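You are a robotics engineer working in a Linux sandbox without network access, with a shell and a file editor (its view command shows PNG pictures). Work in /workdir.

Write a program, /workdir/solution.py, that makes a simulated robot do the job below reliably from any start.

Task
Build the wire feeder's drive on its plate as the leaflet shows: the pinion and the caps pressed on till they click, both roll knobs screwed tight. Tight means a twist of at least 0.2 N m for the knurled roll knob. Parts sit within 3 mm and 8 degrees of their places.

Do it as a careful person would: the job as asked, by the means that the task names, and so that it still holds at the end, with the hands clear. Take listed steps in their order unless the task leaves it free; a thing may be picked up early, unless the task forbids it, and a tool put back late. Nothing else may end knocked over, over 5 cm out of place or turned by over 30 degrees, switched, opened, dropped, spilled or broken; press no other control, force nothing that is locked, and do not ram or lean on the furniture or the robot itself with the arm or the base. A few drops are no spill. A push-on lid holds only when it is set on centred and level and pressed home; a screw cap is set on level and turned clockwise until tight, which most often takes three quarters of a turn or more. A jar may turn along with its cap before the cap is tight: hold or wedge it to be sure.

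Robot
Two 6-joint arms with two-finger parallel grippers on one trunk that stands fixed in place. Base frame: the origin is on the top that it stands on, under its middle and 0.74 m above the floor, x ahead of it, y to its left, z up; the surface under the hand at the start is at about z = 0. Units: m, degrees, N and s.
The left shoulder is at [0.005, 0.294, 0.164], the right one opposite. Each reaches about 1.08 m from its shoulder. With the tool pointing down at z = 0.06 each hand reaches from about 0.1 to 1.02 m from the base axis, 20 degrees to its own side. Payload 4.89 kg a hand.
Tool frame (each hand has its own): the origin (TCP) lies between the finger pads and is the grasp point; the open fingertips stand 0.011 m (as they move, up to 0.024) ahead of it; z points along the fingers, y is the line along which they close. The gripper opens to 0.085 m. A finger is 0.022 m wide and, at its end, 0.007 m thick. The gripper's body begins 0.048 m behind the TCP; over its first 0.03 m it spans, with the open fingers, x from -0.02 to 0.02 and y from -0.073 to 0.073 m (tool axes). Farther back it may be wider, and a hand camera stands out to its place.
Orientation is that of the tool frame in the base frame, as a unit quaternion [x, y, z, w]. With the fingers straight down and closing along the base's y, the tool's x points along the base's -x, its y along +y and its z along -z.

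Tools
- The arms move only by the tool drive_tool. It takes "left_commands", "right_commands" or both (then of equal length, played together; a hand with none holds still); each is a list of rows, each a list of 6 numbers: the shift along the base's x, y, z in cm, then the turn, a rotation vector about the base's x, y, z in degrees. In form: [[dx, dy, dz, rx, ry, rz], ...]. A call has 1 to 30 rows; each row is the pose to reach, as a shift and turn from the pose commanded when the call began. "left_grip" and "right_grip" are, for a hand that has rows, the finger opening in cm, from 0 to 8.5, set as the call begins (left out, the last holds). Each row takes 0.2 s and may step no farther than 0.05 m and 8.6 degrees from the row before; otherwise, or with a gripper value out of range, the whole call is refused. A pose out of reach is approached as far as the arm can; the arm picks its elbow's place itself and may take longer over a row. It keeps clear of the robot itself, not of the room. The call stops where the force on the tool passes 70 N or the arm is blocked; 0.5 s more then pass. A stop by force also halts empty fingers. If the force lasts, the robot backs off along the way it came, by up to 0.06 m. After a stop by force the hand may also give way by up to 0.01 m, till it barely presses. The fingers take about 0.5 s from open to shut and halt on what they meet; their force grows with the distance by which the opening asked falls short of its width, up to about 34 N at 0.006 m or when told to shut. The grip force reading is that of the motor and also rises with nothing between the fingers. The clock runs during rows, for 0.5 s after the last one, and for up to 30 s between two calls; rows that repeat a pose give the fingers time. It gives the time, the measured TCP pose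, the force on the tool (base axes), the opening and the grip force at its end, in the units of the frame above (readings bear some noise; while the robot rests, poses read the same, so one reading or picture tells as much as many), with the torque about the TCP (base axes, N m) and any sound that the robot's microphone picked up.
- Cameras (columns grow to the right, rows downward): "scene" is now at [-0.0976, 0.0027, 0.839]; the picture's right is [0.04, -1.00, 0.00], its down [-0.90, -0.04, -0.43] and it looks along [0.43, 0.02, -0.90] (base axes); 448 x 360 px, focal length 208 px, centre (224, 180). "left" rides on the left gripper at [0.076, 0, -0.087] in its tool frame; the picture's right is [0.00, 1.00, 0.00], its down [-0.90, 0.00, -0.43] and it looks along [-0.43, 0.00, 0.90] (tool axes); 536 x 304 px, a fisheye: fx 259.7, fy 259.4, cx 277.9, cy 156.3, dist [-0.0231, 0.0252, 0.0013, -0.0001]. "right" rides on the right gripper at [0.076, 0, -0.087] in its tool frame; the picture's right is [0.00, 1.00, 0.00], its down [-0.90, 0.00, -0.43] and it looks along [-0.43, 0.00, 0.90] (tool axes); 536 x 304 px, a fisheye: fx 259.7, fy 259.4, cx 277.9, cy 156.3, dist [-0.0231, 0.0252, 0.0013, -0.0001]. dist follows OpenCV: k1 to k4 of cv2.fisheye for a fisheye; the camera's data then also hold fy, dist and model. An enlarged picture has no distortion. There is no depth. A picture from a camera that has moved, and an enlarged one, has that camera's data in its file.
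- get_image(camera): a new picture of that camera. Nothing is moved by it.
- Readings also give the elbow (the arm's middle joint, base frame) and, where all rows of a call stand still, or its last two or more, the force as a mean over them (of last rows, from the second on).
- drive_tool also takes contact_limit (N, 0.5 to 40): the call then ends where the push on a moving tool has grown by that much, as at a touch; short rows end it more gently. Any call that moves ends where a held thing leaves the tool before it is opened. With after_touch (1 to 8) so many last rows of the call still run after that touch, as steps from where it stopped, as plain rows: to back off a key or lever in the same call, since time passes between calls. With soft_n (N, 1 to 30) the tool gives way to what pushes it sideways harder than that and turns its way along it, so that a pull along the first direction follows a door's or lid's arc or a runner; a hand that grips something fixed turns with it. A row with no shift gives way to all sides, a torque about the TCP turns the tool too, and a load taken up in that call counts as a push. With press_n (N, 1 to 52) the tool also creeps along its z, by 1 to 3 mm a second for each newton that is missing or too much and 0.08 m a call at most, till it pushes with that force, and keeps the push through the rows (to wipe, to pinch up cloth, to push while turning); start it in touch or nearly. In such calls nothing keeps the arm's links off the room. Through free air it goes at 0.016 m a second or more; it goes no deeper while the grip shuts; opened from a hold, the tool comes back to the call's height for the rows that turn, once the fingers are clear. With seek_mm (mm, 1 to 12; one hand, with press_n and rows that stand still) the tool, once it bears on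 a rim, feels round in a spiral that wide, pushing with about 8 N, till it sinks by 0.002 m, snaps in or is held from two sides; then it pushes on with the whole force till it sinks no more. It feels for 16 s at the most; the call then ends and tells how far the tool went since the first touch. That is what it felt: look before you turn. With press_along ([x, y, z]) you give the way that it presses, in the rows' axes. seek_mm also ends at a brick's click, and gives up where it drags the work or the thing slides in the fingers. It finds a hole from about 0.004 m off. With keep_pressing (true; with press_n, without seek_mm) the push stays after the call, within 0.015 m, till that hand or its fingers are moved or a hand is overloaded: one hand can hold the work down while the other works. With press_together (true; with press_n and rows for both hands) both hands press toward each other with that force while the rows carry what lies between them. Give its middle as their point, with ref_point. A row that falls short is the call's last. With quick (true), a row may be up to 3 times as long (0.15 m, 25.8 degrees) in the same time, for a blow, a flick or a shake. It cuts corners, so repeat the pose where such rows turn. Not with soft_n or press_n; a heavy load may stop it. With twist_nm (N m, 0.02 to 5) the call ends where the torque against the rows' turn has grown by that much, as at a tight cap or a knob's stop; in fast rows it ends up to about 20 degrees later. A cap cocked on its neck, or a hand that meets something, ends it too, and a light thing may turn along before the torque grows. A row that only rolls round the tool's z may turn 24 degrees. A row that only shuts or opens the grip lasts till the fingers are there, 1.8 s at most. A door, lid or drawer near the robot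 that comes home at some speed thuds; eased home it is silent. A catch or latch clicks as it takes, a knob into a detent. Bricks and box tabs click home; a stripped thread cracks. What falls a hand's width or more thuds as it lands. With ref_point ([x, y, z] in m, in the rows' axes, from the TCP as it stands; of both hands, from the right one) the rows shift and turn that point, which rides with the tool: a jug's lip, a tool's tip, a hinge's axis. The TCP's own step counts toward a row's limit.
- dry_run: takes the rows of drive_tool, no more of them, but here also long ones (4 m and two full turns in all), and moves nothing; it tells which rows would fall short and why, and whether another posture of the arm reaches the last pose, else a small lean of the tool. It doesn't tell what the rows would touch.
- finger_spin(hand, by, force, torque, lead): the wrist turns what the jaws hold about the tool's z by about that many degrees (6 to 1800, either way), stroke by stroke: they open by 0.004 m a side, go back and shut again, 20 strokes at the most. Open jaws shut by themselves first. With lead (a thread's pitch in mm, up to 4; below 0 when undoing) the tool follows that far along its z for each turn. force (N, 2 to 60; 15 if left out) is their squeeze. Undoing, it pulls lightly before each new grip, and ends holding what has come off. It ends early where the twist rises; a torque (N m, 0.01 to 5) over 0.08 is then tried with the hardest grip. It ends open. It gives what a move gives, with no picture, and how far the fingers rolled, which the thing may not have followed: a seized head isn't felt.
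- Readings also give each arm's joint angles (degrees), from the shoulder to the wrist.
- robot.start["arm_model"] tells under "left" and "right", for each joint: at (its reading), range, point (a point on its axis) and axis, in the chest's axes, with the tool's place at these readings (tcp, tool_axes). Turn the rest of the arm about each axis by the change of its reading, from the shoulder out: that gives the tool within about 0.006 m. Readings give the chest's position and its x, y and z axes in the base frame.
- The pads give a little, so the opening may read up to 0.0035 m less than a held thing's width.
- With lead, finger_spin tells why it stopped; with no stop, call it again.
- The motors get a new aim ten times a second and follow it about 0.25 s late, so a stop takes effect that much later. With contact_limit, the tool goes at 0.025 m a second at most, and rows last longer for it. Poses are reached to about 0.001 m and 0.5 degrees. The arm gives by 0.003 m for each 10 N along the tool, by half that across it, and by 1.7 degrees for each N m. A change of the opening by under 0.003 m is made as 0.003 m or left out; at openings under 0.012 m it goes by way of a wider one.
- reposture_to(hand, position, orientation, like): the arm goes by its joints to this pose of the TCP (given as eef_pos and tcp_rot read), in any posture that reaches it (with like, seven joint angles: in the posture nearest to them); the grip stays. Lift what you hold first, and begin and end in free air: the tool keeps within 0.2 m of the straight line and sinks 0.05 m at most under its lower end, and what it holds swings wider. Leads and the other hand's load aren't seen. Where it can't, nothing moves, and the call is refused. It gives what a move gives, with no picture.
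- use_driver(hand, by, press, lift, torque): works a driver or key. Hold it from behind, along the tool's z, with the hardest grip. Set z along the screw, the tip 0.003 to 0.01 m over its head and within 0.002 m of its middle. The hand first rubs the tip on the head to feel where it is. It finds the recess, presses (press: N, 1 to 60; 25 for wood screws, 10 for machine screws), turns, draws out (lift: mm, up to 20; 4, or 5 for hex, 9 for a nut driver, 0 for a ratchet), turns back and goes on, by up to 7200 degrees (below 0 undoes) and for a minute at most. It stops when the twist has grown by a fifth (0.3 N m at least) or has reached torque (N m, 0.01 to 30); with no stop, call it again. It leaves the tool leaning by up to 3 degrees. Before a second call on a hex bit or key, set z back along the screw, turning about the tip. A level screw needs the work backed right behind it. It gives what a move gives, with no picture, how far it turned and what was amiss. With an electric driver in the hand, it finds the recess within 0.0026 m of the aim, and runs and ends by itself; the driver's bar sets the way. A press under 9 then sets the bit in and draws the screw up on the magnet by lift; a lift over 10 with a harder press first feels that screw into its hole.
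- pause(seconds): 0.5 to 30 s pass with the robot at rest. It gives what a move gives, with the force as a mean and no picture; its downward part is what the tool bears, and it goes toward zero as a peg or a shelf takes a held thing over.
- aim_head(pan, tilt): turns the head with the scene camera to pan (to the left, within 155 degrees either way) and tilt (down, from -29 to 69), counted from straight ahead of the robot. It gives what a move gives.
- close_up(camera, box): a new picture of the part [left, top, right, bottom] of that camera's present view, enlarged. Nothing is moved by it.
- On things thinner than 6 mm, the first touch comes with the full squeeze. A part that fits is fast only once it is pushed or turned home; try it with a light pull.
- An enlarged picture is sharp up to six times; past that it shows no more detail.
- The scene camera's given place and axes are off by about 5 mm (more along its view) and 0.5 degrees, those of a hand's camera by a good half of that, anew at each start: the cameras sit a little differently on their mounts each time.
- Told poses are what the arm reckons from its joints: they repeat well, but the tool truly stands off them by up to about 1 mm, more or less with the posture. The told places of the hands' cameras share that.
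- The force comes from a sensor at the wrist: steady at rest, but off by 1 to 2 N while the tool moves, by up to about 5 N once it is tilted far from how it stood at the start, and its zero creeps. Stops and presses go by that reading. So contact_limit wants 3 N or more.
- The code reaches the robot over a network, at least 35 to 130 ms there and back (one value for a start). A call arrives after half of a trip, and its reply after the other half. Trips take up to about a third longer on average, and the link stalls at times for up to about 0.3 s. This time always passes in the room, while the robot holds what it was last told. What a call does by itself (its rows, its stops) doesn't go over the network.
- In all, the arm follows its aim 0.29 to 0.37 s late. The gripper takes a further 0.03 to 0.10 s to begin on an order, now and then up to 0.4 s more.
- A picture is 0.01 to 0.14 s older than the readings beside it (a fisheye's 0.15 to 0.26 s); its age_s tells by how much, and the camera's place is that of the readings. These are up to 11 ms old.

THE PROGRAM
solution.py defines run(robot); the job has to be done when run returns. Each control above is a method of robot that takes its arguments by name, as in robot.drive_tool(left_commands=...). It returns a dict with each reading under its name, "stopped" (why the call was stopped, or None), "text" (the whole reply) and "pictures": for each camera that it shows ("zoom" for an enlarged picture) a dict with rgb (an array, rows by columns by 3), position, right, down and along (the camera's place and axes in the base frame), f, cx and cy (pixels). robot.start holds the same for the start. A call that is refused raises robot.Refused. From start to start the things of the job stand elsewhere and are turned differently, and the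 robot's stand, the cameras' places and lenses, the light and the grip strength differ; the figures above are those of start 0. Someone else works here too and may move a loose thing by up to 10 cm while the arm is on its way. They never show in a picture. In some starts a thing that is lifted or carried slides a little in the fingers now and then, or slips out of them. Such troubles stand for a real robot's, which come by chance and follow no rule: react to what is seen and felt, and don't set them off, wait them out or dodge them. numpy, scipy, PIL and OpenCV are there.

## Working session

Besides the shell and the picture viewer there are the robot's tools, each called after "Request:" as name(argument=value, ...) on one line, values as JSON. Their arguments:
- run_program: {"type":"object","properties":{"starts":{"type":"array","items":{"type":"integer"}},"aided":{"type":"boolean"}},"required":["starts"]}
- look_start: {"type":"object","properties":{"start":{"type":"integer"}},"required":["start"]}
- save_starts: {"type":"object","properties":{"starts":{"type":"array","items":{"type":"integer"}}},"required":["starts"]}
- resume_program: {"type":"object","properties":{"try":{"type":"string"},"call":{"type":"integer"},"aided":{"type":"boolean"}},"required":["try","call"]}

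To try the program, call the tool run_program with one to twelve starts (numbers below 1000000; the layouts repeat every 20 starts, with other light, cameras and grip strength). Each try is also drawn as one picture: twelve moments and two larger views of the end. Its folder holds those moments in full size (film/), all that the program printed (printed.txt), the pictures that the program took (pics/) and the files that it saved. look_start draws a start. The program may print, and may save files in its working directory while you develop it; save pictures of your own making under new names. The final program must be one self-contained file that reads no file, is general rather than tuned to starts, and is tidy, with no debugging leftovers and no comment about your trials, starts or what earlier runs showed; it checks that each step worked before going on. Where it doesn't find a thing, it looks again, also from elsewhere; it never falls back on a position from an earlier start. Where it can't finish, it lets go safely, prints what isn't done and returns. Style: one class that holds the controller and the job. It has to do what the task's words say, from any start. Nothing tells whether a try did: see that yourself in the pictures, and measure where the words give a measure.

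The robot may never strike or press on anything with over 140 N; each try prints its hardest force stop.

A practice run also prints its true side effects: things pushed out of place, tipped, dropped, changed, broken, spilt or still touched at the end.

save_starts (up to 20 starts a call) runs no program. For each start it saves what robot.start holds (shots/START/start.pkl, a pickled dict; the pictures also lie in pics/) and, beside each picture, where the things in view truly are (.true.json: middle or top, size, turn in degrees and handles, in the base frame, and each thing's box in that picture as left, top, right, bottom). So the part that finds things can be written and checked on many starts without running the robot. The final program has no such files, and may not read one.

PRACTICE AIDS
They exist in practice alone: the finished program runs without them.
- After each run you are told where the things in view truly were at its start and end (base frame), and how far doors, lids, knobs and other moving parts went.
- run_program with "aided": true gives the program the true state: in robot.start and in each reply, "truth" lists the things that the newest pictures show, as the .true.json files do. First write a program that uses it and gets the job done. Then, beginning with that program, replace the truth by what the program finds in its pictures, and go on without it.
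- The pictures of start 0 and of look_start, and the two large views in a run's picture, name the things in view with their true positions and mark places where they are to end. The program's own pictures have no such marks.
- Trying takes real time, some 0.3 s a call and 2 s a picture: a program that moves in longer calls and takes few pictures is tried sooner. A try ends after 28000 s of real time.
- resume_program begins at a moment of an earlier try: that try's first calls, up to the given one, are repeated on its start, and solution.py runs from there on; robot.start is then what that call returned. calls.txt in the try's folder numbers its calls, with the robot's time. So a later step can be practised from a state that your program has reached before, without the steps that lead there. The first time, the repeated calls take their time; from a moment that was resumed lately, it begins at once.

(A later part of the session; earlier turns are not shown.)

```bash
cd /workdir && sed -n 1,420p src/control.py
```

```text
SIDE = {"left": 1, "right": -1}
OTHER = {"left": "right", "right": "left"}
OPEN = 0.085
TRAVEL_HEIGHT = 0.165
UP = np.array([0, 0, 1.0, 0, 0])
HOVER = 0.045
PICK_GAP, TIGHT_GAP, RELEASE_GAP = 0.010, 0.005, 0.0035
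LEAN_LIMITS = (-65, 45)
KNOB_PITCH_MM, KNOB_TWIST = 1.25, 0.3
ATTEMPTS = 12
SHOULDER_HEIGHT, UPPER_ARM, FOREARM = 0.164, 0.425, 0.392


def stance(position, yaw, lean=0.0):
    """A tool pose as x, y, z, yaw and lean; lean tips the fingers about their closing line, away from the camera."""
    return np.r_[position, yaw, lean].astype(float)


def frame_of(target):
    return pose(target[:3], turn("z", target[3]) @ turn("y", 180 - target[4]))


def stance_of(tool, near_yaw):
    yaw = np.degrees(np.arctan2(-tool[0, 1], tool[1, 1]))
    return stance(tool[:3, 3], near_yaw + (yaw - near_yaw + 180) % 360 - 180,
                  np.degrees(np.arctan2(-tool[2, 0], -tool[2, 2])))


def lifted(target):
    """The stance, no lower than the empty hand travels."""
    return target + UP * max(0.0, TRAVEL_HEIGHT - target[2])


def divided(route, step, swing):
    """Stances along the route that lie no more than step (m) and swing (degrees) apart."""
    points = [route[0]]
    for target in route[1:]:
        change = target - points[-1]
        count = int(np.ceil(max(np.linalg.norm(change[:3]) / step, np.hypot(*change[3:]) / swing, 0.1)))
        points += list(np.linspace(points[-1], target, count + 1)[1:])
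    return np.array(points)


def righting(up):
    """The lean that brings a held part most nearly upright, given its up in the tool's axes, and the tilt left."""
    wanted = np.degrees(np.arctan2(-up[0], -up[2]))
    lean = np.clip((wanted + 190) % 360 - 190, *LEAN_LIMITS)
    return lean, np.degrees(np.arccos(np.clip(frame_of(stance((0, 0, 0), 0, lean))[2, :3] @ up, -1, 1)))


def check(condition, trouble):
    if not condition:
        raise RuntimeError(trouble)


class WireDriveBuilder:
    """Drives the robot and builds the wire drive."""

    def __init__(self, robot):
        self.robot = robot
        self.state = dict(robot.start)
        self.shoulder = {hand: np.array(robot.start["arm_model"][hand]["point"][0][:2]) for hand in SIDE}
        self.lens = {camera: view_of(picture) for camera, picture in robot.start["pictures"].items()}
        self.mount = {hand: inverse(self.tool(hand)) @ self.lens[hand].frame for hand in SIDE}
        self.mount_error = {hand: np.zeros(6) for hand in SIDE}
        self.scene_error = pose()
        self.hand = "left"
        self.sounds = []
        self.plate = {}
        self.leaflet = []
        self.loose = []
        self.fitted = []
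        self.held = None
        self.astray = None
        self.lost_at = np.array([0.2, 0])
        self.unseen = np.zeros((0, 3))
        self.eyes = []
        self.hints = []
        self.phantoms = []
        self.failed_grasps = []

    # Controller: every motion is made by the working hand while the other one is parked.

    def call(self, control, **arguments):
        reply = getattr(self.robot, control)(**arguments)
        self.state.update(reply)
        self.sounds.append(str(reply.get("heard") or ""))
        if self.held and self.opening() < 0.65 * self.held.width:
            self.held = None
            raise RuntimeError("it slipped out of the fingers")
        return reply

    def tool(self, hand=None):
        hand = hand or self.hand
        return pose(self.state[hand + "_eef_pos"], Rotation.from_quat(self.state[hand + "_tcp_rot"]).as_matrix())

    def opening(self):
        return self.state[self.hand + "_gripper_width"]

    def here(self):
        angles = self.state[self.hand + "_joint angles"]
        return stance_of(self.tool(), SIDE[self.hand] * (angles[-1] - angles[0]))

    def heading(self, position):
        """The yaw of the arm's plane, with the wrist at this position."""
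        dx, dy = position[:2] - self.shoulder[self.hand]
        return np.degrees(np.arctan2(dy, dx) + SIDE[self.hand] * np.arcsin(min(0.7, 0.134 / np.hypot(dx, dy))))

    def wrist(self, tool):
        """The middles of the three housings of the wrist, from the hand backward."""
        centre = moved(tool, (0, 0, -0.243))
        sideways = turn("z", self.heading(centre))[:, 1]
        inward = centre + 0.1 * unit(np.cross(sideways, tool[:3, 2]))
        return np.array([centre, inward, inward + 0.127 * SIDE[self.hand] * sideways])

    def stance_for(self, tool):
        return stance_of(tool, self.heading(moved(tool, (0, 0, -0.243))))

    def bench(self):
        """How far the bench stands to the side of the robot."""
        return self.plate[self.hand][:3, 3] * (0, 1, 0)

    def cramped(self, target, margin=0.0):
        """Whether the arm folds too tightly at this stance, swings out to the wall, or meets its own hand."""
        tool, foot = frame_of(target), np.r_[self.shoulder[self.hand], 0]
        centre, inward, _ = self.wrist(tool)
        plane = flat(*foot, self.heading(centre))
        out, _, up = moved(inverse(plane), inward) - (0, 0, SHOULDER_HEIGHT)
        span = np.hypot(out, up)
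        rise = np.arctan2(up, out) + np.arccos(min(1, (UPPER_ARM ** 2 + span ** 2 - FOREARM ** 2) / (2 * UPPER_ARM * span)))
        links = [(0, 0, 0), (0, 0, SHOULDER_HEIGHT), (0, -SIDE[self.hand] * 0.138, 0), UPPER_ARM * turn("y", -np.degrees(rise))[:, 0]]
        joints = moved(plane, np.cumsum(links, 0))
        limbs = np.linspace(joints[:-1], joints[1:], 12).reshape(-1, 3)
        return (span < 0.16 + margin or np.linalg.norm((centre - foot)[:2]) < 0.23 + margin or centre[0] < 0.1
                or foot[1] + (joints[3] - joints[2])[1] > self.bench()[1] + 0.6
                or cdist(moved(tool, hand_shape(round(OPEN / MM)).hull[::3]), limbs).min() < 0.096 + margin)

    def strain(self, target):
        """How far (degrees) the wrist is turned from its middle; endless where the arm cannot fold or turn so far."""
        turned = abs(target[3] - self.heading(moved(frame_of(target), (0, 0, -0.243))))
        return np.inf if turned > 168 or self.cramped(target) else turned

    def room(self, target, opening, obstacles):
        """The clearance that hand and wrist have at this stance."""
        tool = frame_of(target)
        return min(distance(moved(tool, hand_shape(round(opening / MM)).hull), obstacles, 0.008),
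                   distance(self.wrist(tool), obstacles, 0.063) - 0.055)

    def raised(self, target):
        """The stance, no lower than hand and load need to pass over the parts, the assembly and the leaflet."""
        tool = frame_of(target)
        points = [moved(tool, hand_shape(round(self.opening() / MM)).hull)]
        points += [self.wrist(tool) + (x, 0, -0.05) for x in (-0.04, 0.04)]
        points += [moved(tool @ self.held.relative, self.held.kind.corners)] if self.held else []
        points = np.vstack(points)
        floor = np.where(over_plate(self.plate[self.hand], points, 0.015), ASSEMBLY_HEIGHT + 0.01, 0.043)
        for _, leaflet in self.leaflet:
            x, y, _ = moved(inverse(leaflet), points).T
            floor = np.maximum(floor, (np.abs(x) < 0.235) * np.minimum(1.71 * (y + 0.015), 0.285))
        return target + UP * max(0.0, np.max(floor - points[:, 2]))

    def eased(self, target):
        """The stance, as far ahead and inward as arm and hand need to pass the trunk and the wall."""
        ways = (target + (push * ahead, -SIDE[self.hand] * push * inward, 0, 0, 0)
                for push in np.arange(0, 0.3, 0.01) for ahead, inward in ((1, 0), (0.7, 0.7), (0, 1)))
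        return next((way for way in ways if not self.cramped(way, 0.012) and self.room(way, OPEN, self.bounds()) > 0.007), target)

    def rows_to(self, targets):
        tool = self.tool()
        turns = Rotation.from_matrix([frame_of(target)[:3, :3] @ tool[:3, :3].T for target in targets])
        return np.hstack([(np.array(targets)[:, :3] - tool[:3, 3]) * 100, turns.as_rotvec(degrees=True)])

    def drive(self, rows, opening=None, **options):
        options[self.hand + "_commands"] = np.round(rows, 4).tolist()
        if opening is not None:
            options[self.hand + "_grip"] = float(np.clip(opening, 0, OPEN) * 100)
        return self.call("drive_tool", **options)

    def move(self, *route, opening=None, step=0.035, **options):
        """Moves through the stances; false if the hand was stopped or fell short."""
        points = list(divided([self.here(), *route], step, 7.5)[1:])
        while points:
            batch, points = points[:22], points[22:]
            reply = self.drive(self.rows_to(batch + ([] if points else batch[-1:])), opening, **options)
            if reply["stopped"] or np.linalg.norm(self.here()[:3] - batch[-1][:3]) > 0.006:
                return False
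        return True

    def travel(self, target, opening=None):
        """Goes to the stance over everything that stands in between."""
        corners = [self.here(), target] if self.held else [self.here(), lifted(self.here()), lifted(target), target]
        line, signs = divided(corners, 0.03, 7), (1, -SIDE[self.hand], 1, 1, 1)
        for cleared in (self.eased, self.raised):
            line += maximum_filter1d([(cleared(way) - way) * signs for way in line], 3, axis=0) * signs
        arrived = self.move(*line, target, opening=opening)
        almost = not self.state["stopped"] and np.linalg.norm(self.here()[:3] - target[:3]) < 0.03
        if not (arrived or almost and self.move(target)):
            self.unfold()
            raise RuntimeError("the hand was held up on its way")

    def unfold(self):
        """Gets the arm out of a tight spot: up, and then by its joints into a plain posture."""
        self.move(self.here() + UP * max(0.03, 0.28 - self.here()[2]), contact_limit=20)
        self.call("reposture_to", hand=self.hand, position=(self.bench() + (0.36, SIDE[self.hand] * 0.2, 0.33)).tolist(),
                  orientation=[0, 1, 0, 0], like=[30, 0, 0, 90, 90, 90, 30])

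    def settle(self, target):
        for _ in range(3):
            error = np.abs(self.here() - target)
            if np.all(error < (0.2 * MM, 0.2 * MM, 0.8 * MM, 0.3, 0.3)):
                break
            self.move(target)

    def feel_down(self, target):
        """Goes down to the stance till something is touched; gives how far above it the hand stopped."""
        self.move(target - UP * MM, step=0.003, contact_limit=6)
        return self.here()[2] - target[2]

    def press(self, force, **options):
        self.drive(np.zeros((8, 6)), press_n=force, press_along=[0, 0, -1], **options)

        self.drive(np.zeros((3, 6)), opening)

    def reaches(self, *targets):
        """Whether the arm can take up these stances in turn, well clear of the leaflet."""
        route = [self.here()]
        for target in targets:
            above = target + UP * HOVER
            if self.cramped(above) or min(self.room(way, OPEN, self.leaflet) for way in (above, lifted(target))) < 0.007:
                return False
            route += [*map(self.eased, divided([lifted(route[-1]), lifted(target)], 0.2, 45)), above, target]
        rows = self.rows_to(route[1:])
        for before, row in zip(rows[:-1, 3:], rows[1:, 3:]):
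            row[:] = min((row + laps * unit(row) for laps in (-360, 0, 360)), key=lambda way: np.linalg.norm(way - before))
        return "every row is in reach" in self.robot.dry_run(**{self.hand + "_commands": rows.tolist()})["text"]

    def park(self):
        place = stance((0.40, SIDE[self.hand] * 0.42, 0.33), 0)
        if np.linalg.norm(self.here()[:3] - place[:3]) > 0.01:
            (self.travel if self.plate else self.move)(place)

    def work_with(self, hand):
        if hand != self.hand:
            self.park()
            self.hand = hand

    def nearer_hand(self, point):
        return min(SIDE, key=lambda hand: np.linalg.norm(point[:2] - self.shoulder[hand]) - 0.1 * (hand == self.hand))

    # Seeing

    def close_up(self, point, size):
        """An enlarged picture from the hand's camera that shows about size (m) round the point."""
        lens, error = self.lens[self.hand], self.mount_error[self.hand]
        camera = nudged(self.tool() @ self.mount[self.hand], error)
        height, width = lens.rgb.shape[:2]
        half = int(np.clip(lens.focal[0] * np.arctan(size / 2 / np.linalg.norm(point - camera[:3, 3])),
                           width / 12, height / 2))
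        u, v = np.clip(pixels(lens, point, camera), half, (width - half, height - half)).astype(int).tolist()
        reply = self.robot.close_up(camera=self.hand, box=[u - half, v - half, u + half, v + half])
        view = view_of(reply["pictures"]["zoom"])
        view.told, view.frame = view.frame, nudged(view.frame, error)
        view.robot = [(hand_shape(round(self.opening() / MM)), self.tool())]
        return view

    def scene_view(self, centre, half_x, half_y):
        """An enlarged picture of a level rectangle from the head's camera."""
        lens = self.lens["scene"]
        size = np.array(lens.rgb.shape[1::-1])
        corners = pixels(lens, [np.add(centre, (x, y, 0)) for x in (-half_x, half_x) for y in (-half_y, half_y)])
        half = min(0.5, np.max(np.ptp(corners, axis=0) / size) / 2) * size
        middle = np.clip((corners.min(0) + corners.max(0)) / 2, half, size - half)
        reply = self.robot.close_up(camera="scene", box=np.r_[middle - half, middle + half].astype(int).tolist())
        view = view_of(reply["pictures"]["zoom"])
        view.frame = self.scene_error @ view.frame
        for hand, side in SIDE.items():
            arm = flat(*self.shoulder[hand], 0, -side * self.state[hand + "_joint angles"][0])
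            view.robot.append((upper_arm_shape(side, moved(inverse(arm), self.state[hand + "_elbow"])[::2] / MM), arm))
        return view

    def facing(self, point, yaw, lean, range_):
        """The stance from which the hand's camera looks straight at the point from that far."""
        camera = frame_of(stance((0, 0, 0), yaw, lean)) @ self.mount[self.hand]
        return stance(point - camera[:3, 2] * range_ - camera[:3, 3], yaw, lean)

    def fitted_bodies(self):
        return [(seat.kind.body, self.plate[self.hand] @ seat.frame) for seat in self.fitted]

    def assembly(self):
        return [(PLATE, self.plate[self.hand]), (PLATE_STAND, self.plate[self.hand])] + self.fitted_bodies()

    def bounds(self):
        return [(MAST, pose()), (WALL, pose(self.bench()))] + [(ARM_FOOT, flat(*foot, 0)) for foot in self.shoulder.values()]

    def fixtures(self):
        return self.assembly() + self.bounds() + self.leaflet

    def obstacles(self, but=None):
        return self.fixtures() + [(TABLE, pose())] + [(part.kind.body, part.frame) for part in self.loose if part is not but]

    def find_fixtures(self):
        """Finds the plate and the leaflet, and how the cameras truly sit."""
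        for hand in SIDE:
            self.hand = hand
            self.park()
        for tilt, reach, half in ((None, 0.16, 0.3), (64, 0.24, 0.36), (56, 0.3, 0.45)):
            if tilt:
                self.call("aim_head", pan=0, tilt=tilt)
                self.lens["scene"] = view_of(self.robot.get_image(camera="scene")["pictures"]["scene"])
            seen, quality = find_plate(self.scene_view((0.42, 0, 0.08), 0.27, half), reach)
            if quality > 0.35:
                break
        check(quality > 0.35, "the plate was not found")
        self.plate = {hand: seen for hand in SIDE}
        for hand in SIDE:
            self.work_with(hand)
            self.calibrate(self.plate[OTHER[hand]])
        self.park()
        plate = self.plate[self.hand]
        self.scene_error = plate @ inverse(seen)
        self.leaflet = [(LEAFLET_STAND, find_leaflet(self.scene_view(moved(plate, (0, 0.24, 0.05)), 0.2, 0.38), plate))]

    def calibrate(self, plate):
        """Finds the plate as this arm reckons it and the true seat of its camera, from several sides."""
        views, matches = [], []
        for yaw, lean, range_ in ((0, -22, 0.25), (50, 0, 0.23), (-30, 18, 0.21), (-110, 0, 0.23)):
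            self.travel(self.facing(plate[:3, 3], yaw * SIDE[self.hand], lean, range_), OPEN)
            view = self.close_up(plate[:3, 3], 0.22)
            frame, quality = fit_plate(view, plate)
            if quality > 0.42:
                plate = plate if views else flat(*frame[:2, 3], PLATE_HEIGHT, yaw_of(frame))
                views.append(view)
                matches.append(find_edges(view, PLATE, frame, 0.7 * MM))
        check(len(views) > 1, "the hand's camera does not see the plate")

        def residuals(values):
            frame, mount, sways = nudged(plate, values[:6]), values[6:12], values[12:].reshape(-1, 6)
            return np.concatenate([misfit(match, frame, nudged(nudged(view.told, mount), sway))
                                   for match, view, sway in zip(matches, views, sways)])

        spread = np.r_[0.01, 0.01, 0.002, 0.002, 0.002, 0.05, 0.004, 0.004, 0.008, [0.008] * 3,
                       ([0.0002] * 3 + [0.0004] * 3) * len(views)]
        values, weights = np.zeros(len(spread)), np.concatenate([match.weight for match in matches])
        for noise in (3, 1, 0.3, 0.15):
            values = solve(residuals, weights, values, spread, noise * MM)
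        self.plate[self.hand], self.mount_error[self.hand] = nudged(plate, values[:6]), values[6:12]

    def observe(self, view):
        """Brings the list of loose parts up to date with a view; gives the view with its guesses at the part that is astray."""
        view, assembly = coarser(view, landing(view, view.centre, 0), 0.8 * MM), self.assembly()
        view.in_sight = bench_pixels(view, self.bench()) & ~grown(silhouette(view, self.bounds() + self.leaflet), 1)
        view.bench = view.in_sight & ~grown(silhouette(view, assembly), 1)
        if view.bench.sum() < 500:
            return None
        view.labels, view.outlines = colour_labels(view), outline_pixels(view, assembly)
        upright = list(spot_standing(view, self.fixtures()))
        fallen = list(spot_fallen(view, assembly, self.astray)) if self.astray else []
        view.guesses = sorted((part for part in upright + fallen if part.kind is self.astray), key=lambda part: -part.score)
        for part in view.guesses:
            part.score -= 0.12 * sum(close_to(part, point, 0.02) for point in self.phantoms)
        for part in fallen:
            part.score -= 0.1
        likely = [part for part in upright + fallen if part.score > (0.23 if part.kind is self.astray else 0.42)]
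        likely = distinct(sorted(likely, key=lambda part: -part.score), view.frame[:3, 3])
        found = [part for part in likely if part.score > 0.42]
        self.hints += likely[len(found):]
        hidden_parts = [part for part in self.loose if shown(view, view.bench, part.kind, part.frame) < 0.97]
        self.loose = distinct(sorted(found + hidden_parts, key=lambda part: -part.score - 0.2 * any(part is new for new in found)))
        self.unseen = self.unseen[~on_mask(view, ~grown(~view.bench, 22), self.unseen)]
        return view

    def look_at(self, point, along=(0, 0, 0)):
        """Looks round a point with the nearer hand's camera, from a fresh side from which little of it is hidden."""
        self.work_with(self.nearer_hand(point))
        point = np.r_[point[:2], (PLATE_HEIGHT + 0.02) * over_plate(self.plate[self.hand], point, -0.004)]
        patch = point + np.vstack([ring((0, 0, 2), radius, count=12) for radius in (20, 40)]) * MM
        outward = np.degrees(np.arctan2(*(point[:2] - self.shoulder[self.hand])[::-1]))
        fixtures, choices = self.fixtures(), []
        for yaw, lean in product(range(-160, 161, 40), (12, 0, -12, -28, -45)):
            target = self.facing(point, outward + yaw, lean, 0.29)
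            if np.isfinite(self.strain(target)):
                eye = (frame_of(target) @ self.mount[self.hand])[:3, 3]
                stale = sum(np.exp(-np.sum((eye - earlier) ** 2) / 0.09 ** 2) for earlier in self.eyes[-3:])
                cost = hidden(patch, eye, fixtures).mean() + 0.4 * stale - abs(unit(eye - point) @ along)
                choices.append((cost + abs(yaw) / 2000 + abs(lean + 12) / 1000, target, eye))
        for _, target, eye in sorted(choices, key=lambda choice: choice[0])[:25]:
            if self.room(target, OPEN, fixtures) > 0.007 and self.reaches(target):
                self.eyes.append(eye)
                self.travel(target, OPEN)
                return self.observe(self.close_up(point, 0.28))
        return None

    def survey(self, enough):
        """Looks over the bench from the head, then with the hands where that is hidden, till enough is found."""
        spots, fixtures = np.mgrid[0.04:0.67:0.02, -0.56:0.57:0.02, 0:1].reshape(3, -1).T + self.bench(), self.fixtures()
        tiles = np.mgrid[0.22:0.5:0.25, -0.42:0.5:0.28, 0:1].reshape(3, -1).T + self.bench()
        self.unseen = spots = spots[[distance([spot + (0, 0, 0.01)], fixtures) > 0.012 for spot in spots]]
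        self.park()
        for tile in sorted(tiles, key=lambda tile: np.linalg.norm(tile[:2] - self.lost_at)):
            if not enough():
                self.observe(self.scene_view(tile, 0.15, 0.17))
        for _ in range(2):
            for x in (-0.05, 0.05):
                if self.astray and not enough():
                    self.look_at(moved(self.plate[self.hand], (x, 0, 0)))
            for _ in range(4):
                if self.hints and not enough():
                    self.examine(middle_of(max(self.hints, key=lambda hint: hint.score)))
            for _ in range(16):
                if len(self.unseen) and not enough():
                    gaps = np.linalg.norm(self.unseen[:, None] - self.unseen, axis=2)
                    best = np.argmax(np.sum(gaps < 0.09, 1) / (0.3 + np.linalg.norm(self.unseen[:, :2] - self.lost_at, axis=1)) ** 2)
                    spot, self.unseen = self.unseen[best], self.unseen[gaps[best] > 0.05]
                    self.look_at(spot)
            self.unseen = spots

    def known(self, part_kind):
```

```bash
cd /workdir && sed -n 421,810p src/control.py
```

```text
        return [part for part in self.loose if part.kind is part_kind]

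    def accounted_for(self, part_kind):
        return len(self.known(part_kind)) >= sum(seat.kind is part_kind for seat in SEATS[len(self.fitted):])

    def forget(self, part):
        self.loose = [other for other in self.loose if other is not part]

    def examine(self, point):
        """Looks from two sides for the part that is astray; gives it as it lies, or None if it is not near the point."""
        views, obstacles = [self.look_at(point), self.look_at(point)], self.fixtures() + [(TABLE, pose())]
        poses = [triangulate(pair, guess, obstacles) for pair in ([views, views[::-1]] if all(views) else [])
                 for guess in [guess for guess in pair[0].guesses if close_to(guess, point, 0.035)][:6]]
        part = max((found for found in poses if found.score > 0.35), key=lambda found: found.score, default=None)
        if part and part.kind is CENTRE:
            self.tell_up(part)
        self.loose = [other for other in self.loose if not (other.kind is self.astray and close_to(other, point, 0.035))]
        self.hints = [hint for hint in self.hints if not close_to(hint, point, 0.035)]
        if part is None:
            self.phantoms.append(point)
        else:
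            part.frame = flat(*part.frame[:2, 3], 0, yaw_of(part.frame)) if standing(part) else part.frame
            self.loose = distinct([part] + self.loose)
        return part

    def tell_up(self, guide):
        """Only the bore in its end faces shows which way up the square centre guide lies."""
        contrasts = np.zeros(len(QUARTER_TURNS))
        for way in guide.frame @ QUARTER_TURNS:
            if contrasts.max() < 0.25 and self.look_at(middle_of(guide), way[:3, 0]):
                view = self.close_up(middle_of(guide), 0.08)
                frame, _ = locate(view, CENTRE, guide.frame, 0.004, (2, 2, 0.5, 2, 2, 2))
                contrasts += [bore_contrast(view, turned) for turned in frame @ QUARTER_TURNS]
        guide.frame = guide.frame @ QUARTER_TURNS[contrasts.argmax()]

    def confirm(self, part_kind, point):
        """Looks for a standing part where it was last seen; gives it, or None if it is not there any more."""
        for _ in range(2):
            view = self.look_at(point)
            part = min(self.known(part_kind), key=lambda part: np.linalg.norm(middle_of(part) - point), default=None)
            if view and part and close_to(part, point, 0.12):
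                return part
        return None

    def find(self, part_kind):
        """The part of this kind that is to be taken next, freshly seen from near."""
        for _ in range(10):
            if not (self.accounted_for(part_kind) if self.astray else self.known(part_kind)):
                self.astray = part_kind
                self.survey(lambda: self.accounted_for(part_kind))
            if not self.known(part_kind):
                break
            point = middle_of(min(self.known(part_kind), key=lambda part: np.linalg.norm(middle_of(part) - self.here()[:3])
                                  if standing(part) else -part.score))
            if part := self.examine(point) if self.astray else self.confirm(part_kind, point):
                return part
        raise LookupError(f"no {part_kind.name} is to be seen")

    # Planning

    def clearance(self, grasp, part):
        """The room that the hand has on its way down to a grasp and while it shuts."""
        others, least = self.obstacles(but=part), np.inf
        everything, opening = others + [(part.kind.body, part.frame)], grasp.hold.width + grasp.gap
        for height, width, obstacles in ((0, opening, everything), (0, grasp.hold.width, [(TABLE, pose())]),
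                                         (0.012, opening, everything), (HOVER, OPEN, others)):
            if least > -MM:
                least = min(least, self.room(grasp.stance + UP * height, width, obstacles))
        return least

    def upright_grasps(self, part):
        """The ways to take a standing part from straight above, best first."""
        grasps = []
        for rank, hold in enumerate(part.kind.grips):
            point = moved(part.frame, hold.tips) + (0, 0, tip_reach(hold.width))
            for yaw in range(0, 360, 10) if hold.closing is None else yaw_of(part.frame) + hold.closing + np.array([-90, 90]):
                target = self.stance_for(frame_of(stance(point, yaw)))
                grasp = Record(hold=hold, stance=target, gap=PICK_GAP, relative=inverse(frame_of(target)) @ part.frame)
                if np.isfinite(self.strain(target)) and (clear := self.clearance(grasp, part)) > MM:
                    grasp.merit = min(clear / MM, 4) - 2 * rank - self.strain(target) / 100 - self.misgiving(target)
                    grasps.append(grasp)
        return sorted(grasps, key=lambda grasp: -grasp.merit)

    def any_grasps(self, part):
        """The ways to take a part however it lies; those by which it can be set upright have the most merit."""
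        up = part.frame[:3, 2]
        for rank, hold in enumerate(part.kind.grips):
            line = up if hold.closing is None else part.frame[:3, :3] @ turn("z", hold.closing)[:, 0]
            for yaw in np.degrees(np.arctan2(line[1], line[0])) + np.arange(0, 360, 10):
                skew = np.degrees(np.arcsin(min(1, abs(line @ turn("z", yaw)[:, 1]))))
                skew = skew if hold.closing is None else 90 - skew
                for lean in (0, 15, -15, 28, -28, 37, -40, 45, -50, -60) if skew < 25 else ():
                    tool = frame_of(stance(moved(part.frame, hold.centre), yaw, lean)) @ pose((0, 0, -tip_reach(hold.width)))
                    target, (final_lean, tilt) = self.stance_for(tool), righting(up @ tool[:3, :3])
                    merit = -(rank + skew / 8 + tilt / 8 + 4 * (tilt > 12) + (lean ** 2 + final_lean ** 2) / 1800
                              + self.strain(target) / 100 + self.misgiving(target))
                    for aside, depth, gap in product((0, 6, -6), (8, 5, 2.5), (PICK_GAP, TIGHT_GAP)) if np.isfinite(merit) else ():
                        yield Record(hold=hold, gap=gap, stance=np.r_[moved(tool, (aside * MM, 0, depth * MM)), target[3:]],
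                                     merit=merit + depth / 5 - abs(aside) / 6 - (gap < PICK_GAP))

    def misgiving(self, target):
        """Counts against a grasp that is like one that has failed."""
        return 1.5 * sum(np.all(np.abs(target - failed) < (0.02, 0.02, 0.02, 25, 12)) for failed in self.failed_grasps)

    def placings(self, grasp, goals, obstacles):
        """The ways to bring a part, held by this grasp, to one of the goal poses, best first."""
        ways = []
        for goal in goals:
            target = self.stance_for(goal @ inverse(grasp.relative))
            if np.isfinite(self.strain(target)):
                clear = self.room(target, grasp.hold.width + RELEASE_GAP, obstacles)
                ways.append(Record(goal=goal, stance=target, clear=clear, merit=2 * min(clear / MM, 3) - self.strain(target) / 100))
        return sorted(ways, key=lambda way: -way.merit)

    def seatings(self, grasp, seat):
        goals = spun(self.plate[self.hand] @ seat.frame, np.arange(0, 360, seat.kind.symmetry or 2))
        return self.placings(grasp, goals, self.fixtures())

    def plan_fitting(self, part, seat):
        """An upright grasp that also suits the seat; None if there is none."""
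        grasps = self.upright_grasps(part) if standing(part) else []
        plans = [(grasp, way) for grasp in (grasps if part.kind.symmetry else grasps[:3])
                 for way in self.seatings(grasp, seat)[:2] if way.clear > -0.3 * MM]
        return next((grasp for grasp, way in sorted(plans, key=lambda plan: -plan[0].merit - plan[1].merit)[:6]
                     if self.reaches(grasp.stance, way.stance)), None)

    def plan_moving(self, part):
        """The best grasp, leaning if need be, by which a part can be put in a better place; None if there is none."""
        best, out_of_reach = None, set()
        for grasp in sorted(self.any_grasps(part), key=lambda grasp: -grasp.merit):
            attitude = tuple(grasp.stance[3:])
            if best and grasp.merit < best.merit:
                break
            if attitude not in out_of_reach and (clear := self.clearance(grasp, part)) > -MM:
                grasp.merit -= 0.4 * max(0.0, 4 - clear / MM) + 4 * max(0.0, 1.5 - clear / MM)
                if best is None or grasp.merit > best.merit:
                    if self.reaches(grasp.stance):
                        best = grasp
                    else:
                        out_of_reach.add(attitude)
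        return best

    def spare_place(self):
        """How to set the held part down, as upright as may be, on a clear patch of the bench well within reach."""
        held, obstacles = self.held, self.obstacles()
        things = [body for body in obstacles if body[0] is not TABLE]
        foot = np.r_[self.shoulder[self.hand], 0]
        spots = [moved(flat(*foot, -SIDE[self.hand] * angle), (radius, 0, 0))
                 for radius in np.arange(0.3, 0.51, 0.02) for angle in range(-12, 80, 4)]
        spots.sort(key=lambda spot: 0.03 * np.linalg.norm(spot - self.here()[:3]) - 0.25 * min(0.4, np.linalg.norm(spot - foot))
                   - distance([spot + (0, 0, 0.008)], things, 0.08))
        for share, spot in product((1, 0.8, 0.5), spots[:12]):
            tool = frame_of(stance((0, 0, 0), 0, share * righting(held.relative[:3, 2])[0]))
            frame = tool @ held.relative
            lowest = min(moved(frame, held.kind.corners)[:, 2].min(), moved(tool, hand_shape(round(self.opening() / MM)).hull)[:, 2].min())
            goal = pose(spot - np.r_[moved(frame, held.kind.middle)[:2], lowest]) @ frame
            for way in self.placings(held, spun(goal, np.arange(0, 360, 20), held.kind.middle), obstacles)[:3]:
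                if way.clear > 0 and self.reaches(way.stance):
                    return way
        raise RuntimeError("there is no room to set it down")

    # The job

    def pick(self, part, grasp):
        part_kind, hold, upright = part.kind, grasp.hold, standing(part)
        self.travel(grasp.stance + UP * HOVER, OPEN)
        view = self.close_up(middle_of(part), 2 * part_kind.radius + 0.04)
        frame, quality = locate(view, part_kind, part.frame, 0.009, (3, 3, 0.3, 0, 0, 4) if upright else (3, 3, 0.5, 3, 3, 4),
                                self.fixtures(), pose(middle_of(part)))
        self.forget(part)
        self.eyes.clear()
        self.failed_grasps.append(grasp.stance)
        check(quality > 0.35, "it is no longer where it was seen")
        turned = yaw_of(frame @ inverse(part.frame)) if part_kind.symmetry else 0
        target = grasp.stance + np.r_[moved(frame, hold.centre) - moved(part.frame, hold.centre), turned, 0]
        self.move(target + UP * 0.034, opening=hold.width + grasp.gap)
        check(self.feel_down(target + UP * MM) < 2 * MM, "something is in the fingers' way")
        self.set_grip(0)
        if abs(self.opening() - hold.width) > (0.005 if upright else 0.6 * hold.width):
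            self.release()
            raise RuntimeError("it is not in the fingers")
        self.held = Record(kind=part_kind, hold=hold, width=self.opening(), quality=0.0, relative=inverse(self.tool()) @ frame)
        if not self.move(self.here() + UP * HOVER, **({} if upright else {"contact_limit": 15})):
            self.release()
            raise RuntimeError("it is caught on something")
        self.failed_grasps.pop()
        self.hints, self.phantoms = [], []

    def release(self, gap=RELEASE_GAP):
        self.held = None
        self.set_grip(self.opening() + gap)
        self.move(self.here() + UP * HOVER)

    def set_aside(self):
        """Sets the held part down on a clear patch of the bench."""
        way = self.spare_place()
        self.travel(self.raised(way.stance))
        self.feel_down(way.stance - UP * 0.005)
        self.loose.append(Record(kind=self.held.kind, frame=way.goal, score=0.0))
        self.release(PICK_GAP)

    def put_down(self):
        """Sets what is still held down where the hand is."""
        if self.held:
            self.feel_down(self.here() * (1 - UP))
            self.release()

    def let_go(self):
        """Leaves the hand empty and clear."""
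        if self.held:
            self.move(self.raised(self.here()), contact_limit=15)
            self.set_aside()
        self.set_grip(self.opening() + RELEASE_GAP)
        self.move(self.raised(self.here()))

    def fetch(self, seat):
        """Takes a part for the seat, first setting it up in the open if it cannot be taken the right way."""
        for _ in range(6):
            part = self.find(seat.kind)
            self.work_with(self.nearer_hand(middle_of(part)))
            if grasp := self.plan_fitting(part, seat):
                return self.pick(part, grasp)
            if not (grasp := self.plan_moving(part)):
                self.work_with(OTHER[self.hand])
                grasp = self.plan_moving(part)
            self.forget(part)
            check(grasp, "the fingers cannot get at it")
            self.pick(part, grasp)
            self.set_aside()
        raise RuntimeError("it could not be taken in a grip that suits its place")

    def aim(self, goal):
        """Sees the held part and the plate in one picture; gives the stance that has the part at the goal."""
        held, tool = self.held, self.tool()
        basis = tool @ pose(moved(held.relative, held.hold.centre))
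        frame, play = tool @ held.relative, 2.5
        if held.hold.closing is not None:
            askew = (yaw_of(frame) - self.here()[3] + 45) % 90 - 45
            frame, play = spun(frame, [-askew], held.hold.centre)[0], 0.2
        view = self.close_up(moved(frame, held.kind.middle), 0.1)
        frame, quality = locate(view, held.kind, frame, 0.009, (0.15, 1, 3, 0.3, 0.7, play), (), basis, tool[:3, 1:3].T)
        check(quality > max(0.35, 0.7 * held.quality), "it has shifted in the fingers")
        sunk, sight = (tool @ held.relative - frame)[2, 3], basis[:3, 3] - view.frame[:3, 3]
        if sunk < 2.8 * MM:
            # Along the line of sight the picture tells little: short of a plain slide, the part has kept its height.
            frame = pose(sight * sunk / sight[2]) @ frame
        held.relative, held.quality = inverse(tool) @ frame, quality
        if not held.kind.symmetry:
            goal = flat(*goal[:3, 3], yaw_of(frame))
        return stance_of(self.plate_shift(view, held.kind, frame) @ goal @ inverse(held.relative), self.here()[3])

    def plate_shift(self, view, part_kind, frame):
        """What takes the plate from where the arm reckons it to where a view shows it, past a part with this pose."""
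        plate = self.plate[self.hand]
        seen, _ = fit([view], PLATE, plate, (0.7, 0.7, 0.4, 0.05, 0.05, 0.15), (1.2, 0.8, 0.6),
                      [(part_kind.body, frame)] + self.fitted_bodies())
        return seen @ inverse(plate)

    def insert(self, seat):
        """Lowers the held part on to its pin or into its pocket; gives its pose there and the stance for that."""
        ways = self.seatings(self.held, seat)
        way = next((way for way in ways[:6] if way.clear > -1.5 * MM and self.reaches(way.stance)), None)
        check(way, "its place cannot be reached in this grip")
        home, above = way.stance, UP * (seat.entry + 0.006)
        slack = {None: 2.0, "press": 4.0, "screw": 9.5}[seat.kind.fastening] * MM
        self.travel(self.raised(home + above))
        for feeling in ({}, {"seek_mm": 3}, {"seek_mm": 5}):
            self.move(home + above + UP * 0.004, contact_limit=6)
            home = self.aim(way.goal)
            self.settle(home + above)
            high, before = self.feel_down(home), np.inf
            while slack < high < before - MM:
                self.press(10, **feeling)
                high, before, feeling = self.here()[2] - home[2], high, {}
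            if high <= slack:
                return way.goal, home
            self.move(self.here() + UP * (above[2] - high))
        raise RuntimeError("it does not go on to its place")

    def clicked(self):
        return any("snap" in sound or "click" in sound for sound in self.sounds)

    def push(self, seat, force):
        """Pushes a part down with the shut fingertips."""
        top = moved(self.plate[self.hand] @ seat.frame, (0, 0, seat.kind.corners[:, 2].max()))
        target = stance(top + (0, 0, tip_reach(0)), self.here()[3])
        self.travel(target + UP * (seat.entry + 0.01), 0)
        self.feel_down(target - UP * 0.003)
        self.press(force)
        self.move(self.here() + UP * 0.02)

    def press_on(self, seat):
        self.press(30)
        self.release()
        for force in (40, 50):
            if not self.clicked():
                self.push(seat, force)
        check(self.clicked(), "it did not click")

    def screw_on(self, home):
        self.press(5)
        self.held = None
        for _ in range(5):
            reply = self.call("finger_spin", hand=self.hand, by=720, force=20, torque=KNOB_TWIST, lead=KNOB_PITCH_MM)
            tight = "twist" in (reply["stopped"] or "")
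            if tight:
                break
            if self.here()[2] < home[2]:
                self.move(self.here() + UP * (home[2] - self.here()[2]))
        self.move(self.here() + UP * HOVER)
        check(tight, "it did not get tight")

    def seated(self, seat, goal):
        """Looks whether a part sits at the goal."""
        self.move(lifted(self.here()), opening=OPEN)
        view = self.close_up(moved(goal, seat.kind.middle), 2 * seat.kind.radius + 0.06)
        shift = self.plate_shift(view, seat.kind, goal)
        others = [(body, shift @ frame) for body, frame in self.assembly()]
        frame, quality = locate(view, seat.kind, shift @ goal, 0, (0.5, 0.5, 2, 1, 1, 4), others, axes=np.eye(3)[2:])
        return quality > 0.45 and np.linalg.norm((frame - shift @ goal)[:3, 3]) < 2.8 * MM

    def feel_seated(self, hold, home):
        """Takes hold of a part at its seat once more and bears down on it."""
        self.travel(home + UP * HOVER, hold.width + RELEASE_GAP)
        there = self.feel_down(home + UP * MM) < 2 * MM
        if there:
            self.set_grip(0)
            there = abs(self.opening() - hold.width) < 0.002
        if there:
            self.press(15)
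            there = self.here()[2] - home[2] < 0.003
        self.release()
        check(there, "it does not sit at its place")

    def install(self, seat):
        self.fetch(seat)
        hold = self.held.hold
        self.sounds.clear()
        goal, home = self.insert(seat)
        if seat.kind.fastening == "press":
            self.press_on(seat)
        elif seat.kind.fastening == "screw":
            self.screw_on(home)
        else:
            self.release()
        if not self.seated(seat, goal):
            self.feel_seated(hold, home)
        self.fitted.append(seat)

    def recover(self, part_kind):
        """After a step that went wrong: empties the hand, and looks for the part if it has gone astray."""
        place = moved(self.tool(), (0, 0, 0.02))
        self.let_go()
        if not self.accounted_for(part_kind):
            self.astray, self.lost_at = part_kind, place[:2]
            self.look_at(place)

    def complete(self, seat):
        if self.astray is not seat.kind:
            self.astray = None
        for attempt in range(ATTEMPTS):
            try:
                if attempt:
                    self.recover(seat.kind)
                return self.install(seat)
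            except (RuntimeError, self.robot.Refused) as trouble:
                print(f"{seat.name}: {trouble}")
        raise LookupError(f"the {seat.name} could not be fitted")

    def build(self):
        try:
            self.find_fixtures()
            self.survey(lambda: all(self.accounted_for(part_kind) for part_kind in KINDS))
            for seat in SEATS:
                self.complete(seat)
        except (LookupError, RuntimeError, self.robot.Refused) as trouble:
            print(f"Stopped: {trouble}")
        for step in (self.let_go, self.put_down, self.park) if self.held else (self.park,):
            with suppress(RuntimeError, self.robot.Refused):
                step()
        missing = [seat.name for seat in SEATS[len(self.fitted):]]
        print("Not done: " + ", ".join(missing) if missing else "The wire drive is built.")


def run(robot):
    WireDriveBuilder(robot).build()
```

```bash
cd /workdir && cat src/trace.py && cat tmp/mast.py && cat lib.py && cat mkdev.py && cat show.sh
```

```text
# ---- development trace
import os, pickle, time, sys, traceback
T0 = time.time(); B = []; COUNT = [0]; TRUTH = [[]]
NAMES = {PINION.name: 'motor pinion', GEAR.name: 'roll gear', INLET.name: 'inlet wire guide', CENTRE.name: 'centre wire guide',
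         OUTLET.name: 'outlet wire guide', FEED_ROLL.name: 'grooved feed roll', PRESSURE_ROLL.name: 'plain pressure roll', KNOB.name: 'knurled roll knob'}
LOG = open('log.txt', 'w', buffering=1)
def log(*a):
    print('%6.1f %5d' % (B[0].state['time_s'], time.time() - T0), *a, file=LOG)
def r1(v, k=1000): return (np.array(v) * k).round(1).tolist()
def overlay(view, items, tag):
    im = np.ascontiguousarray(view.rgb[..., ::-1]).copy()
    for body, frame, others, text in items:
        for u, v in pixels(view, moved(frame, body.points[contour(view, body, frame, others)])):
            cv2.circle(im, (int(round(u * 8)), int(round(v * 8))), 7, (0, 0, 255), -1, cv2.LINE_AA, 3)
        if text: cv2.putText(im, text, tuple(int(x) for x in np.clip(pixels(view, frame[:3, 3]), -999, 9999)), 0, 0.5, (255, 0, 255))
    COUNT[0] += 1; cv2.imwrite('o%03d_%s.jpg' % (COUNT[0], tag), im, [1, 80]); return COUNT[0]
def keep(view, n, **more):
    b = B[0]
    pickle.dump(dict(view=Record(frame=view.frame, focal=view.focal, centre=view.centre, lens=None, rgb=cv2.imencode('.png', view.rgb)[1], robot=view.robot, cache={}),
                     tool=b.tool(), opening=b.opening(), plate=b.plate[b.hand], hand=b.hand, fitted=len(b.fitted), leaflet=b.leaflet and b.leaflet[0][1], truth=TRUTH[0], **more), open('v%03d.pkl' % n, 'wb'))
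def tilt_of(f): return round(float(np.degrees(np.arccos(np.clip(f[2, 2], -1, 1)))), 1)
def against(k, frame):
    m = moved(frame, k.middle); ts = [t for t in TRUTH[0] if t['name'] == NAMES.get(k.name, k.name)]
    t = min(ts, key=lambda t: np.linalg.norm(t['centre'] - m), default=None)
    return t and (r1(t['centre'] - m), t['tilt'], k.symmetry and round((t['yaw'] - yaw_of(frame) + 180) % 360 - 180, 1))
def ptext(p): return p and (p.kind.name, r1(middle_of(p)), 'tilt', tilt_of(p.frame), 'score', round(float(p.score), 2), 'truth', against(p.kind, p.frame))
_locate = locate
def locate(view, k, frame, reach, spread, others=(), *a, **kw):
    out, q = _locate(view, k, frame, reach, spread, others, *a, **kw)
    tag = sys._getframe(1).f_code.co_name
    n = overlay(view, [(k.looks[-1], out, others, '')], tag)
    keep(view, n, kind=k.name, start=frame, out=out)
    log('    locate', tag, 'o%d' % n, 'q %.2f' % q, 'shift', r1(out[:3, 3] - frame[:3, 3]), 'yaw %.1f' % yaw_of(out @ inverse(frame)), 'tilt', tilt_of(out), 'truth', against(k, out))
    return out, q
def traced(name, show):
    inner = getattr(WireDriveBuilder, name)
    def outer(self, *a, **k):
        t = time.process_time()
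        try: out = inner(self, *a, **k)
        except Exception as e:
            log('  !!', name, type(e).__name__, e); raise
        text = show(self, out, *a, **k)
        if text is not None: log(' ', name, text, *(['cpu %.1f' % (time.process_time() - t)] if time.process_time() - t > 1.5 else []))
        return out
    setattr(WireDriveBuilder, name, outer)
def show_call(s, out, control, **k):
    st = (out.get('stopped') or ''); st = '' if 'changed by as much' in st else st
    if st or out.get('heard') or control == 'finger_spin' or 'press_n' in k:
        return control, k.get('press_n'), st[:150], out.get('heard'), out.get('fingers rolled'), r1(s.here()[:3]), s.state[s.hand + '_ft_force'], s.opening()
def show_observe(s, out, view):
    items = [(p.kind.body, p.frame, (), '%s %.2f' % (p.kind.name[:6], p.score)) for p in s.loose if inside(view, pixels(view, p.frame[:3, 3]))]
    n = overlay(view, items, 'observe'); keep(view, n, astray=s.astray and s.astray.name)
    bad = [ptext(p) for p in s.loose if inside(view, pixels(view, p.frame[:3, 3])) and p.kind is not PIVOT_CAP and
           (not (t := against(p.kind, p.frame)) or np.linalg.norm(t[0]) > 8 or t[2] and abs(t[2]) % (p.kind.symmetry - 10) > 10)]
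    return 'o%d' % n, len(s.loose), 'guesses', [round(float(g.score), 2) for g in (out.guesses if out else [])[:4]], *(['ODD', bad] if bad else [])
def sx(t): return r1(t[:3]) + r1(t[3:], 1)
for name, show in dict(call=show_call, observe=show_observe,
        calibrate=lambda s, o, p: (s.hand, r1(s.plate[s.hand][:3, 3]), round(yaw_of(s.plate[s.hand]), 2), r1(s.mount_error[s.hand][:3])),
        find_fixtures=lambda s, o: ('leaflet', r1(s.leaflet[0][1][:3, 3]), round(yaw_of(s.leaflet[0][1]), 1)),
        survey=lambda s, o, *a: (len(s.loose), [k.name for k in KINDS if not s.accounted_for(k)]),
        look_at=lambda s, o, p, *a: (s.hand, r1(p), sx(s.here()), o is not None),
        tell_up=lambda s, o, p: ptext(p), examine=lambda s, o, *a: ptext(o) or 'none', confirm=lambda s, o, *a: None if o else 'none', find=lambda s, o, k: ptext(o), recover=lambda s, o, k: '',
        plan_fitting=lambda s, o, p, seat: o and (sx(o.stance), round(o.merit, 1), o.hold.width) or 'none',
        plan_moving=lambda s, o, p: o and (sx(o.stance), round(o.merit, 1), o.hold.width, o.gap) or 'none',
        spare_place=lambda s, o: (sx(o.stance), tilt_of(o.goal)),
        pick=lambda s, o, p, g: s.opening(), set_aside=lambda s, o: sx(s.here()),
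        feel_down=lambda s, o, t: (r1(o), s.opening()), aim=lambda s, o, g: (sx(o), r1(s.room(o, s.held.hold.width + RELEASE_GAP, s.fixtures()))),
        insert=lambda s, o, *a: None, seated=lambda s, o, *a: o, feel_seated=lambda s, o, *a: 'ok', push=lambda s, o, *a: '', let_go=lambda s, o: '', travel=lambda s, o, *a: None,
        reaches=lambda s, o, *a: None if o else ('NO', [sx(t) for t in a])).items():
    traced(name, show)
_complete = WireDriveBuilder.complete
def complete(self, seat):
    n = [i for i, x in enumerate(SEATS) if x is seat][0]
    if n < len(self.fitted): return
    if LAST is not None and n >= LAST: raise LookupError('practice limit')
    self.call('pause', seconds=0.5)
    log('SEAT', n, seat.name)
    pickle.dump(dict(hand=self.hand, plate=self.plate, mount_error=self.mount_error, mount=self.mount, scene_error=self.scene_error, shoulder=self.shoulder, lens=self.lens,
                     leaflet=self.leaflet[0][1], loose=[(p.kind.name, p.frame, p.score) for p in self.loose], n=n), open('seat%02d.pkl' % n, 'wb'))
    try: _complete(self, seat)
    except LookupError as e:
        if not DROPS: raise
        log('GAVE UP', seat.name, e); print('gave up', seat.name); self.let_go(); self.fitted.append(seat)
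WireDriveBuilder.complete = complete
_insert = WireDriveBuilder.insert; STAGED = set()
def insert(self, seat):
    # practice of the recovery: the program itself opens the fingers on the way
    n = len(self.fitted)
    if n in DROPS and n not in STAGED:
        STAGED.add(n); rng = np.random.default_rng(int(abs(self.plate['left'][0, 3]) * 1e7) + n)
        ways = self.seatings(self.held, seat); a, b = self.here(), self.raised(ways[0].stance + UP * (seat.entry + 0.006))
        share = rng.uniform(*DROPS[n]); way = self.raised(self.eased(a + (b - a) * share))
        self.travel(way); log('STAGED DROP', seat.name, round(share, 2), sx(way))
        held, self.held = self.held, None
        self.drive([[0, 0, 0, 0, 0, 0]] * 4, self.opening() + 0.012); self.set_grip(0); self.held = held; self.set_grip(0)
    return _insert(self, seat)
WireDriveBuilder.insert = insert
def run(robot):
    close_up = robot.close_up
    def wrapped(**k):
        r = close_up(**k); TRUTH[0] = r.get('truth') or []; return r
    robot.close_up = wrapped
    if RESUME:
        now = dict(robot.start); robot.start = pickle.load(open('/workdir/shots/0/start.pkl', 'rb'))
    if DROPS: globals()['ATTEMPTS'] = 5
    b = WireDriveBuilder(robot); B.append(b)
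    if RESUME:
        d = pickle.load(open(RESUME, 'rb')); b.state.update(now); b.fitted = SEATS[:d.pop('n')]; b.leaflet = [(LEAFLET_STAND, d.pop('leaflet'))]
        b.loose = [Record(kind=[k for k in KINDS if k.name == n][0], frame=f, score=sc) for n, f, sc in d.pop('loose')]
        b.__dict__.update(d); b.find_fixtures = lambda: None
        survey = b.survey
        def once(e): b.survey = survey
        b.survey = once
    try: b.build()
    except Exception: log(traceback.format_exc()); raise
    log('END')
from lib import *
run=glob.glob('runs/027*')[0]; ims=[]
MA=shape(eval(sys.argv[1]),2); FO=shape(eval(sys.argv[2]),2)
for f in sorted(glob.glob(run+'/v*.pkl')):
    v,d=kept(run,int(f[-7:-4])); v.rgb=(255*(v.rgb/255)**0.6).astype(np.uint8)
    ims.append(draw(v,FO,flat(0.06,0.42,0),im=draw(v,MA,pose())))
ims+=[ims[0]*0]*(-len(ims)%3)
cv2.imwrite('tmp/a.png',np.vstack([np.hstack(ims[i:i+3]) for i in range(0,len(ims),3)]))
import sys; sys.path.insert(0,'/workdir')
from main import *
import json,glob,pickle,os,time
from sheet import sheet
def lv(f):
    j=json.load(open(f[:-4]+'.json')); j['rgb']=cv2.imread(f)[...,::-1]; v=view_of(j); v.json=j; return v
def draw(view,body,frame,others=(),scale=1,im=None,col=(0,0,255)):
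    if im is None: im=cv2.resize(np.ascontiguousarray(view.rgb[...,::-1]),None,fx=scale,fy=scale,interpolation=cv2.INTER_CUBIC)
    idx=contour(view,body,frame,others)
    for u,v in (pixels(view,moved(frame,body.points[idx]))+0.5)*scale-0.5:
        cv2.circle(im,(int(round(u*8)),int(round(v*8))),3,col,-1,cv2.LINE_AA,3)
    return im
PAL=np.array([(160,200,220),(255,255,255),(0,0,0),(40,160,200),(0,255,255),(60,100,200),(0,0,255),(0,200,0),(255,0,0)],np.uint8)
def handview(run,n,hand):
    d=pickle.load(open(f'{run}/seat00.pkl','rb'))
    v=lv(f'{run}/pics/{n:03d}_zoom.png'); v.told=v.frame; v.frame=nudged(v.frame,d['mount_error'][hand]); return v,d
def looks(run):
    """numbers of wide hand-camera pictures, with the time"""
    t=[float(l.split()[1]) for l in open(run+'/calls.txt') if 'close_up' in l]
    fs=sorted(glob.glob(run+'/pics/*zoom.json'),key=lambda f:int(os.path.basename(f).split('_')[0]))
    lg={}
    for l in open(run+'/log.txt'):
        if ' look_at ' in l: lg[float(l.split()[0])]='left' if "'left'" in l else 'right'
    out=[]
    for f,tt in zip(fs,t):
        j=json.load(open(f))
        if j['position'][2]<0.5 and j['f']<520:
            k=min(lg,key=lambda x:abs(x-tt))
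            if abs(k-tt)<1.5: out.append((int(os.path.basename(f).split('_')[0]),tt,lg[k]))
    return out
def kept(run,n):
    d=pickle.load(open(f'{run}/v{n:03d}.pkl','rb')); v=d['view']; v.rgb=cv2.imdecode(v.rgb,1); return v,d
class Fake(WireDriveBuilder):
    def __init__(self,d):
        self.hand=d['hand']; self.plate={h:d['plate'] for h in SIDE}; self.leaflet=[(LEAFLET_STAND,d['leaflet'])]
        self.fitted=SEATS[:d['fitted']]; self.loose=[]; self.unseen=np.zeros((0,3)); self.held=None; self.failed_grasps=[]; self.phantoms=[]; self.hints=[]; self.eyes=[]
        self.astray=next((k for k in KINDS if k.name==d.get('astray')),None)
        self.shoulder={'left':np.array([0.06,0.42]),'right':np.array([0.06,-0.42])}
KN={k.name:k for k in KINDS}
def crop(run,n,k,frame,text,size=150,span=0.085):
    v,d=kept(run,n); m=moved(frame,k.middle); s=size/(span/pixel_size(v,m)); im=draw(v,k.body,frame,(),s); c=(pixels(v,m)*s).astype(int)
    c=np.clip(c,0,np.array(im.shape[1::-1])); h=size//2; im=cv2.copyMakeBorder(im,h,h,h,h,0)[c[1]:c[1]+size,c[0]:c[0]+size].copy()
    for i,t in enumerate(text.split('|')): cv2.putText(im,t,(2,11+12*i),0,0.4,(255,0,255))
    return im
import sys,subprocess
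subprocess.run('python build.py models vision control',shell=True)
a=dict(x.split('=') for x in sys.argv[1:])
open('solution.py','w').write(open('main.py').read()+open('src/trace.py').read()+'RESUME=%r\nLAST=%s\nDROPS=%s\n'%(a.get('resume'),a.get('last'),a.get('drops','{}')))
#!/bin/sh
# show.sh run from to
sed -e 's/np.float64//g; s/np.int64//g' $1/log.txt | awk -v a=${2:-0} -v b=${3:-99999} '$1>=a && $1<=b' | grep -vE "${4:-^$}" | sed -e "s/'ODD'.*/ODD/; s/['(),]//g; s/  */ /g" | cut -c1-${5:-190}
```

```bash
cd /workdir && rm -f tmp/a.png && python tmp/mast.py "post(0,0,(0,49),(58,49))+post(0,0,(58,42),(122,42))+block(-110,64,-30,30,93,122)+post(0,0,(122,20),(300,20))" "post(0,0,(0,78),(25,78),(90,62))+post(0,0,(90,62),(235,62))" && python -c "
import cv2;print(cv2.imread('/workdir/tmp/a.png').shape)"
```

```text
(536, 1608, 3)
```

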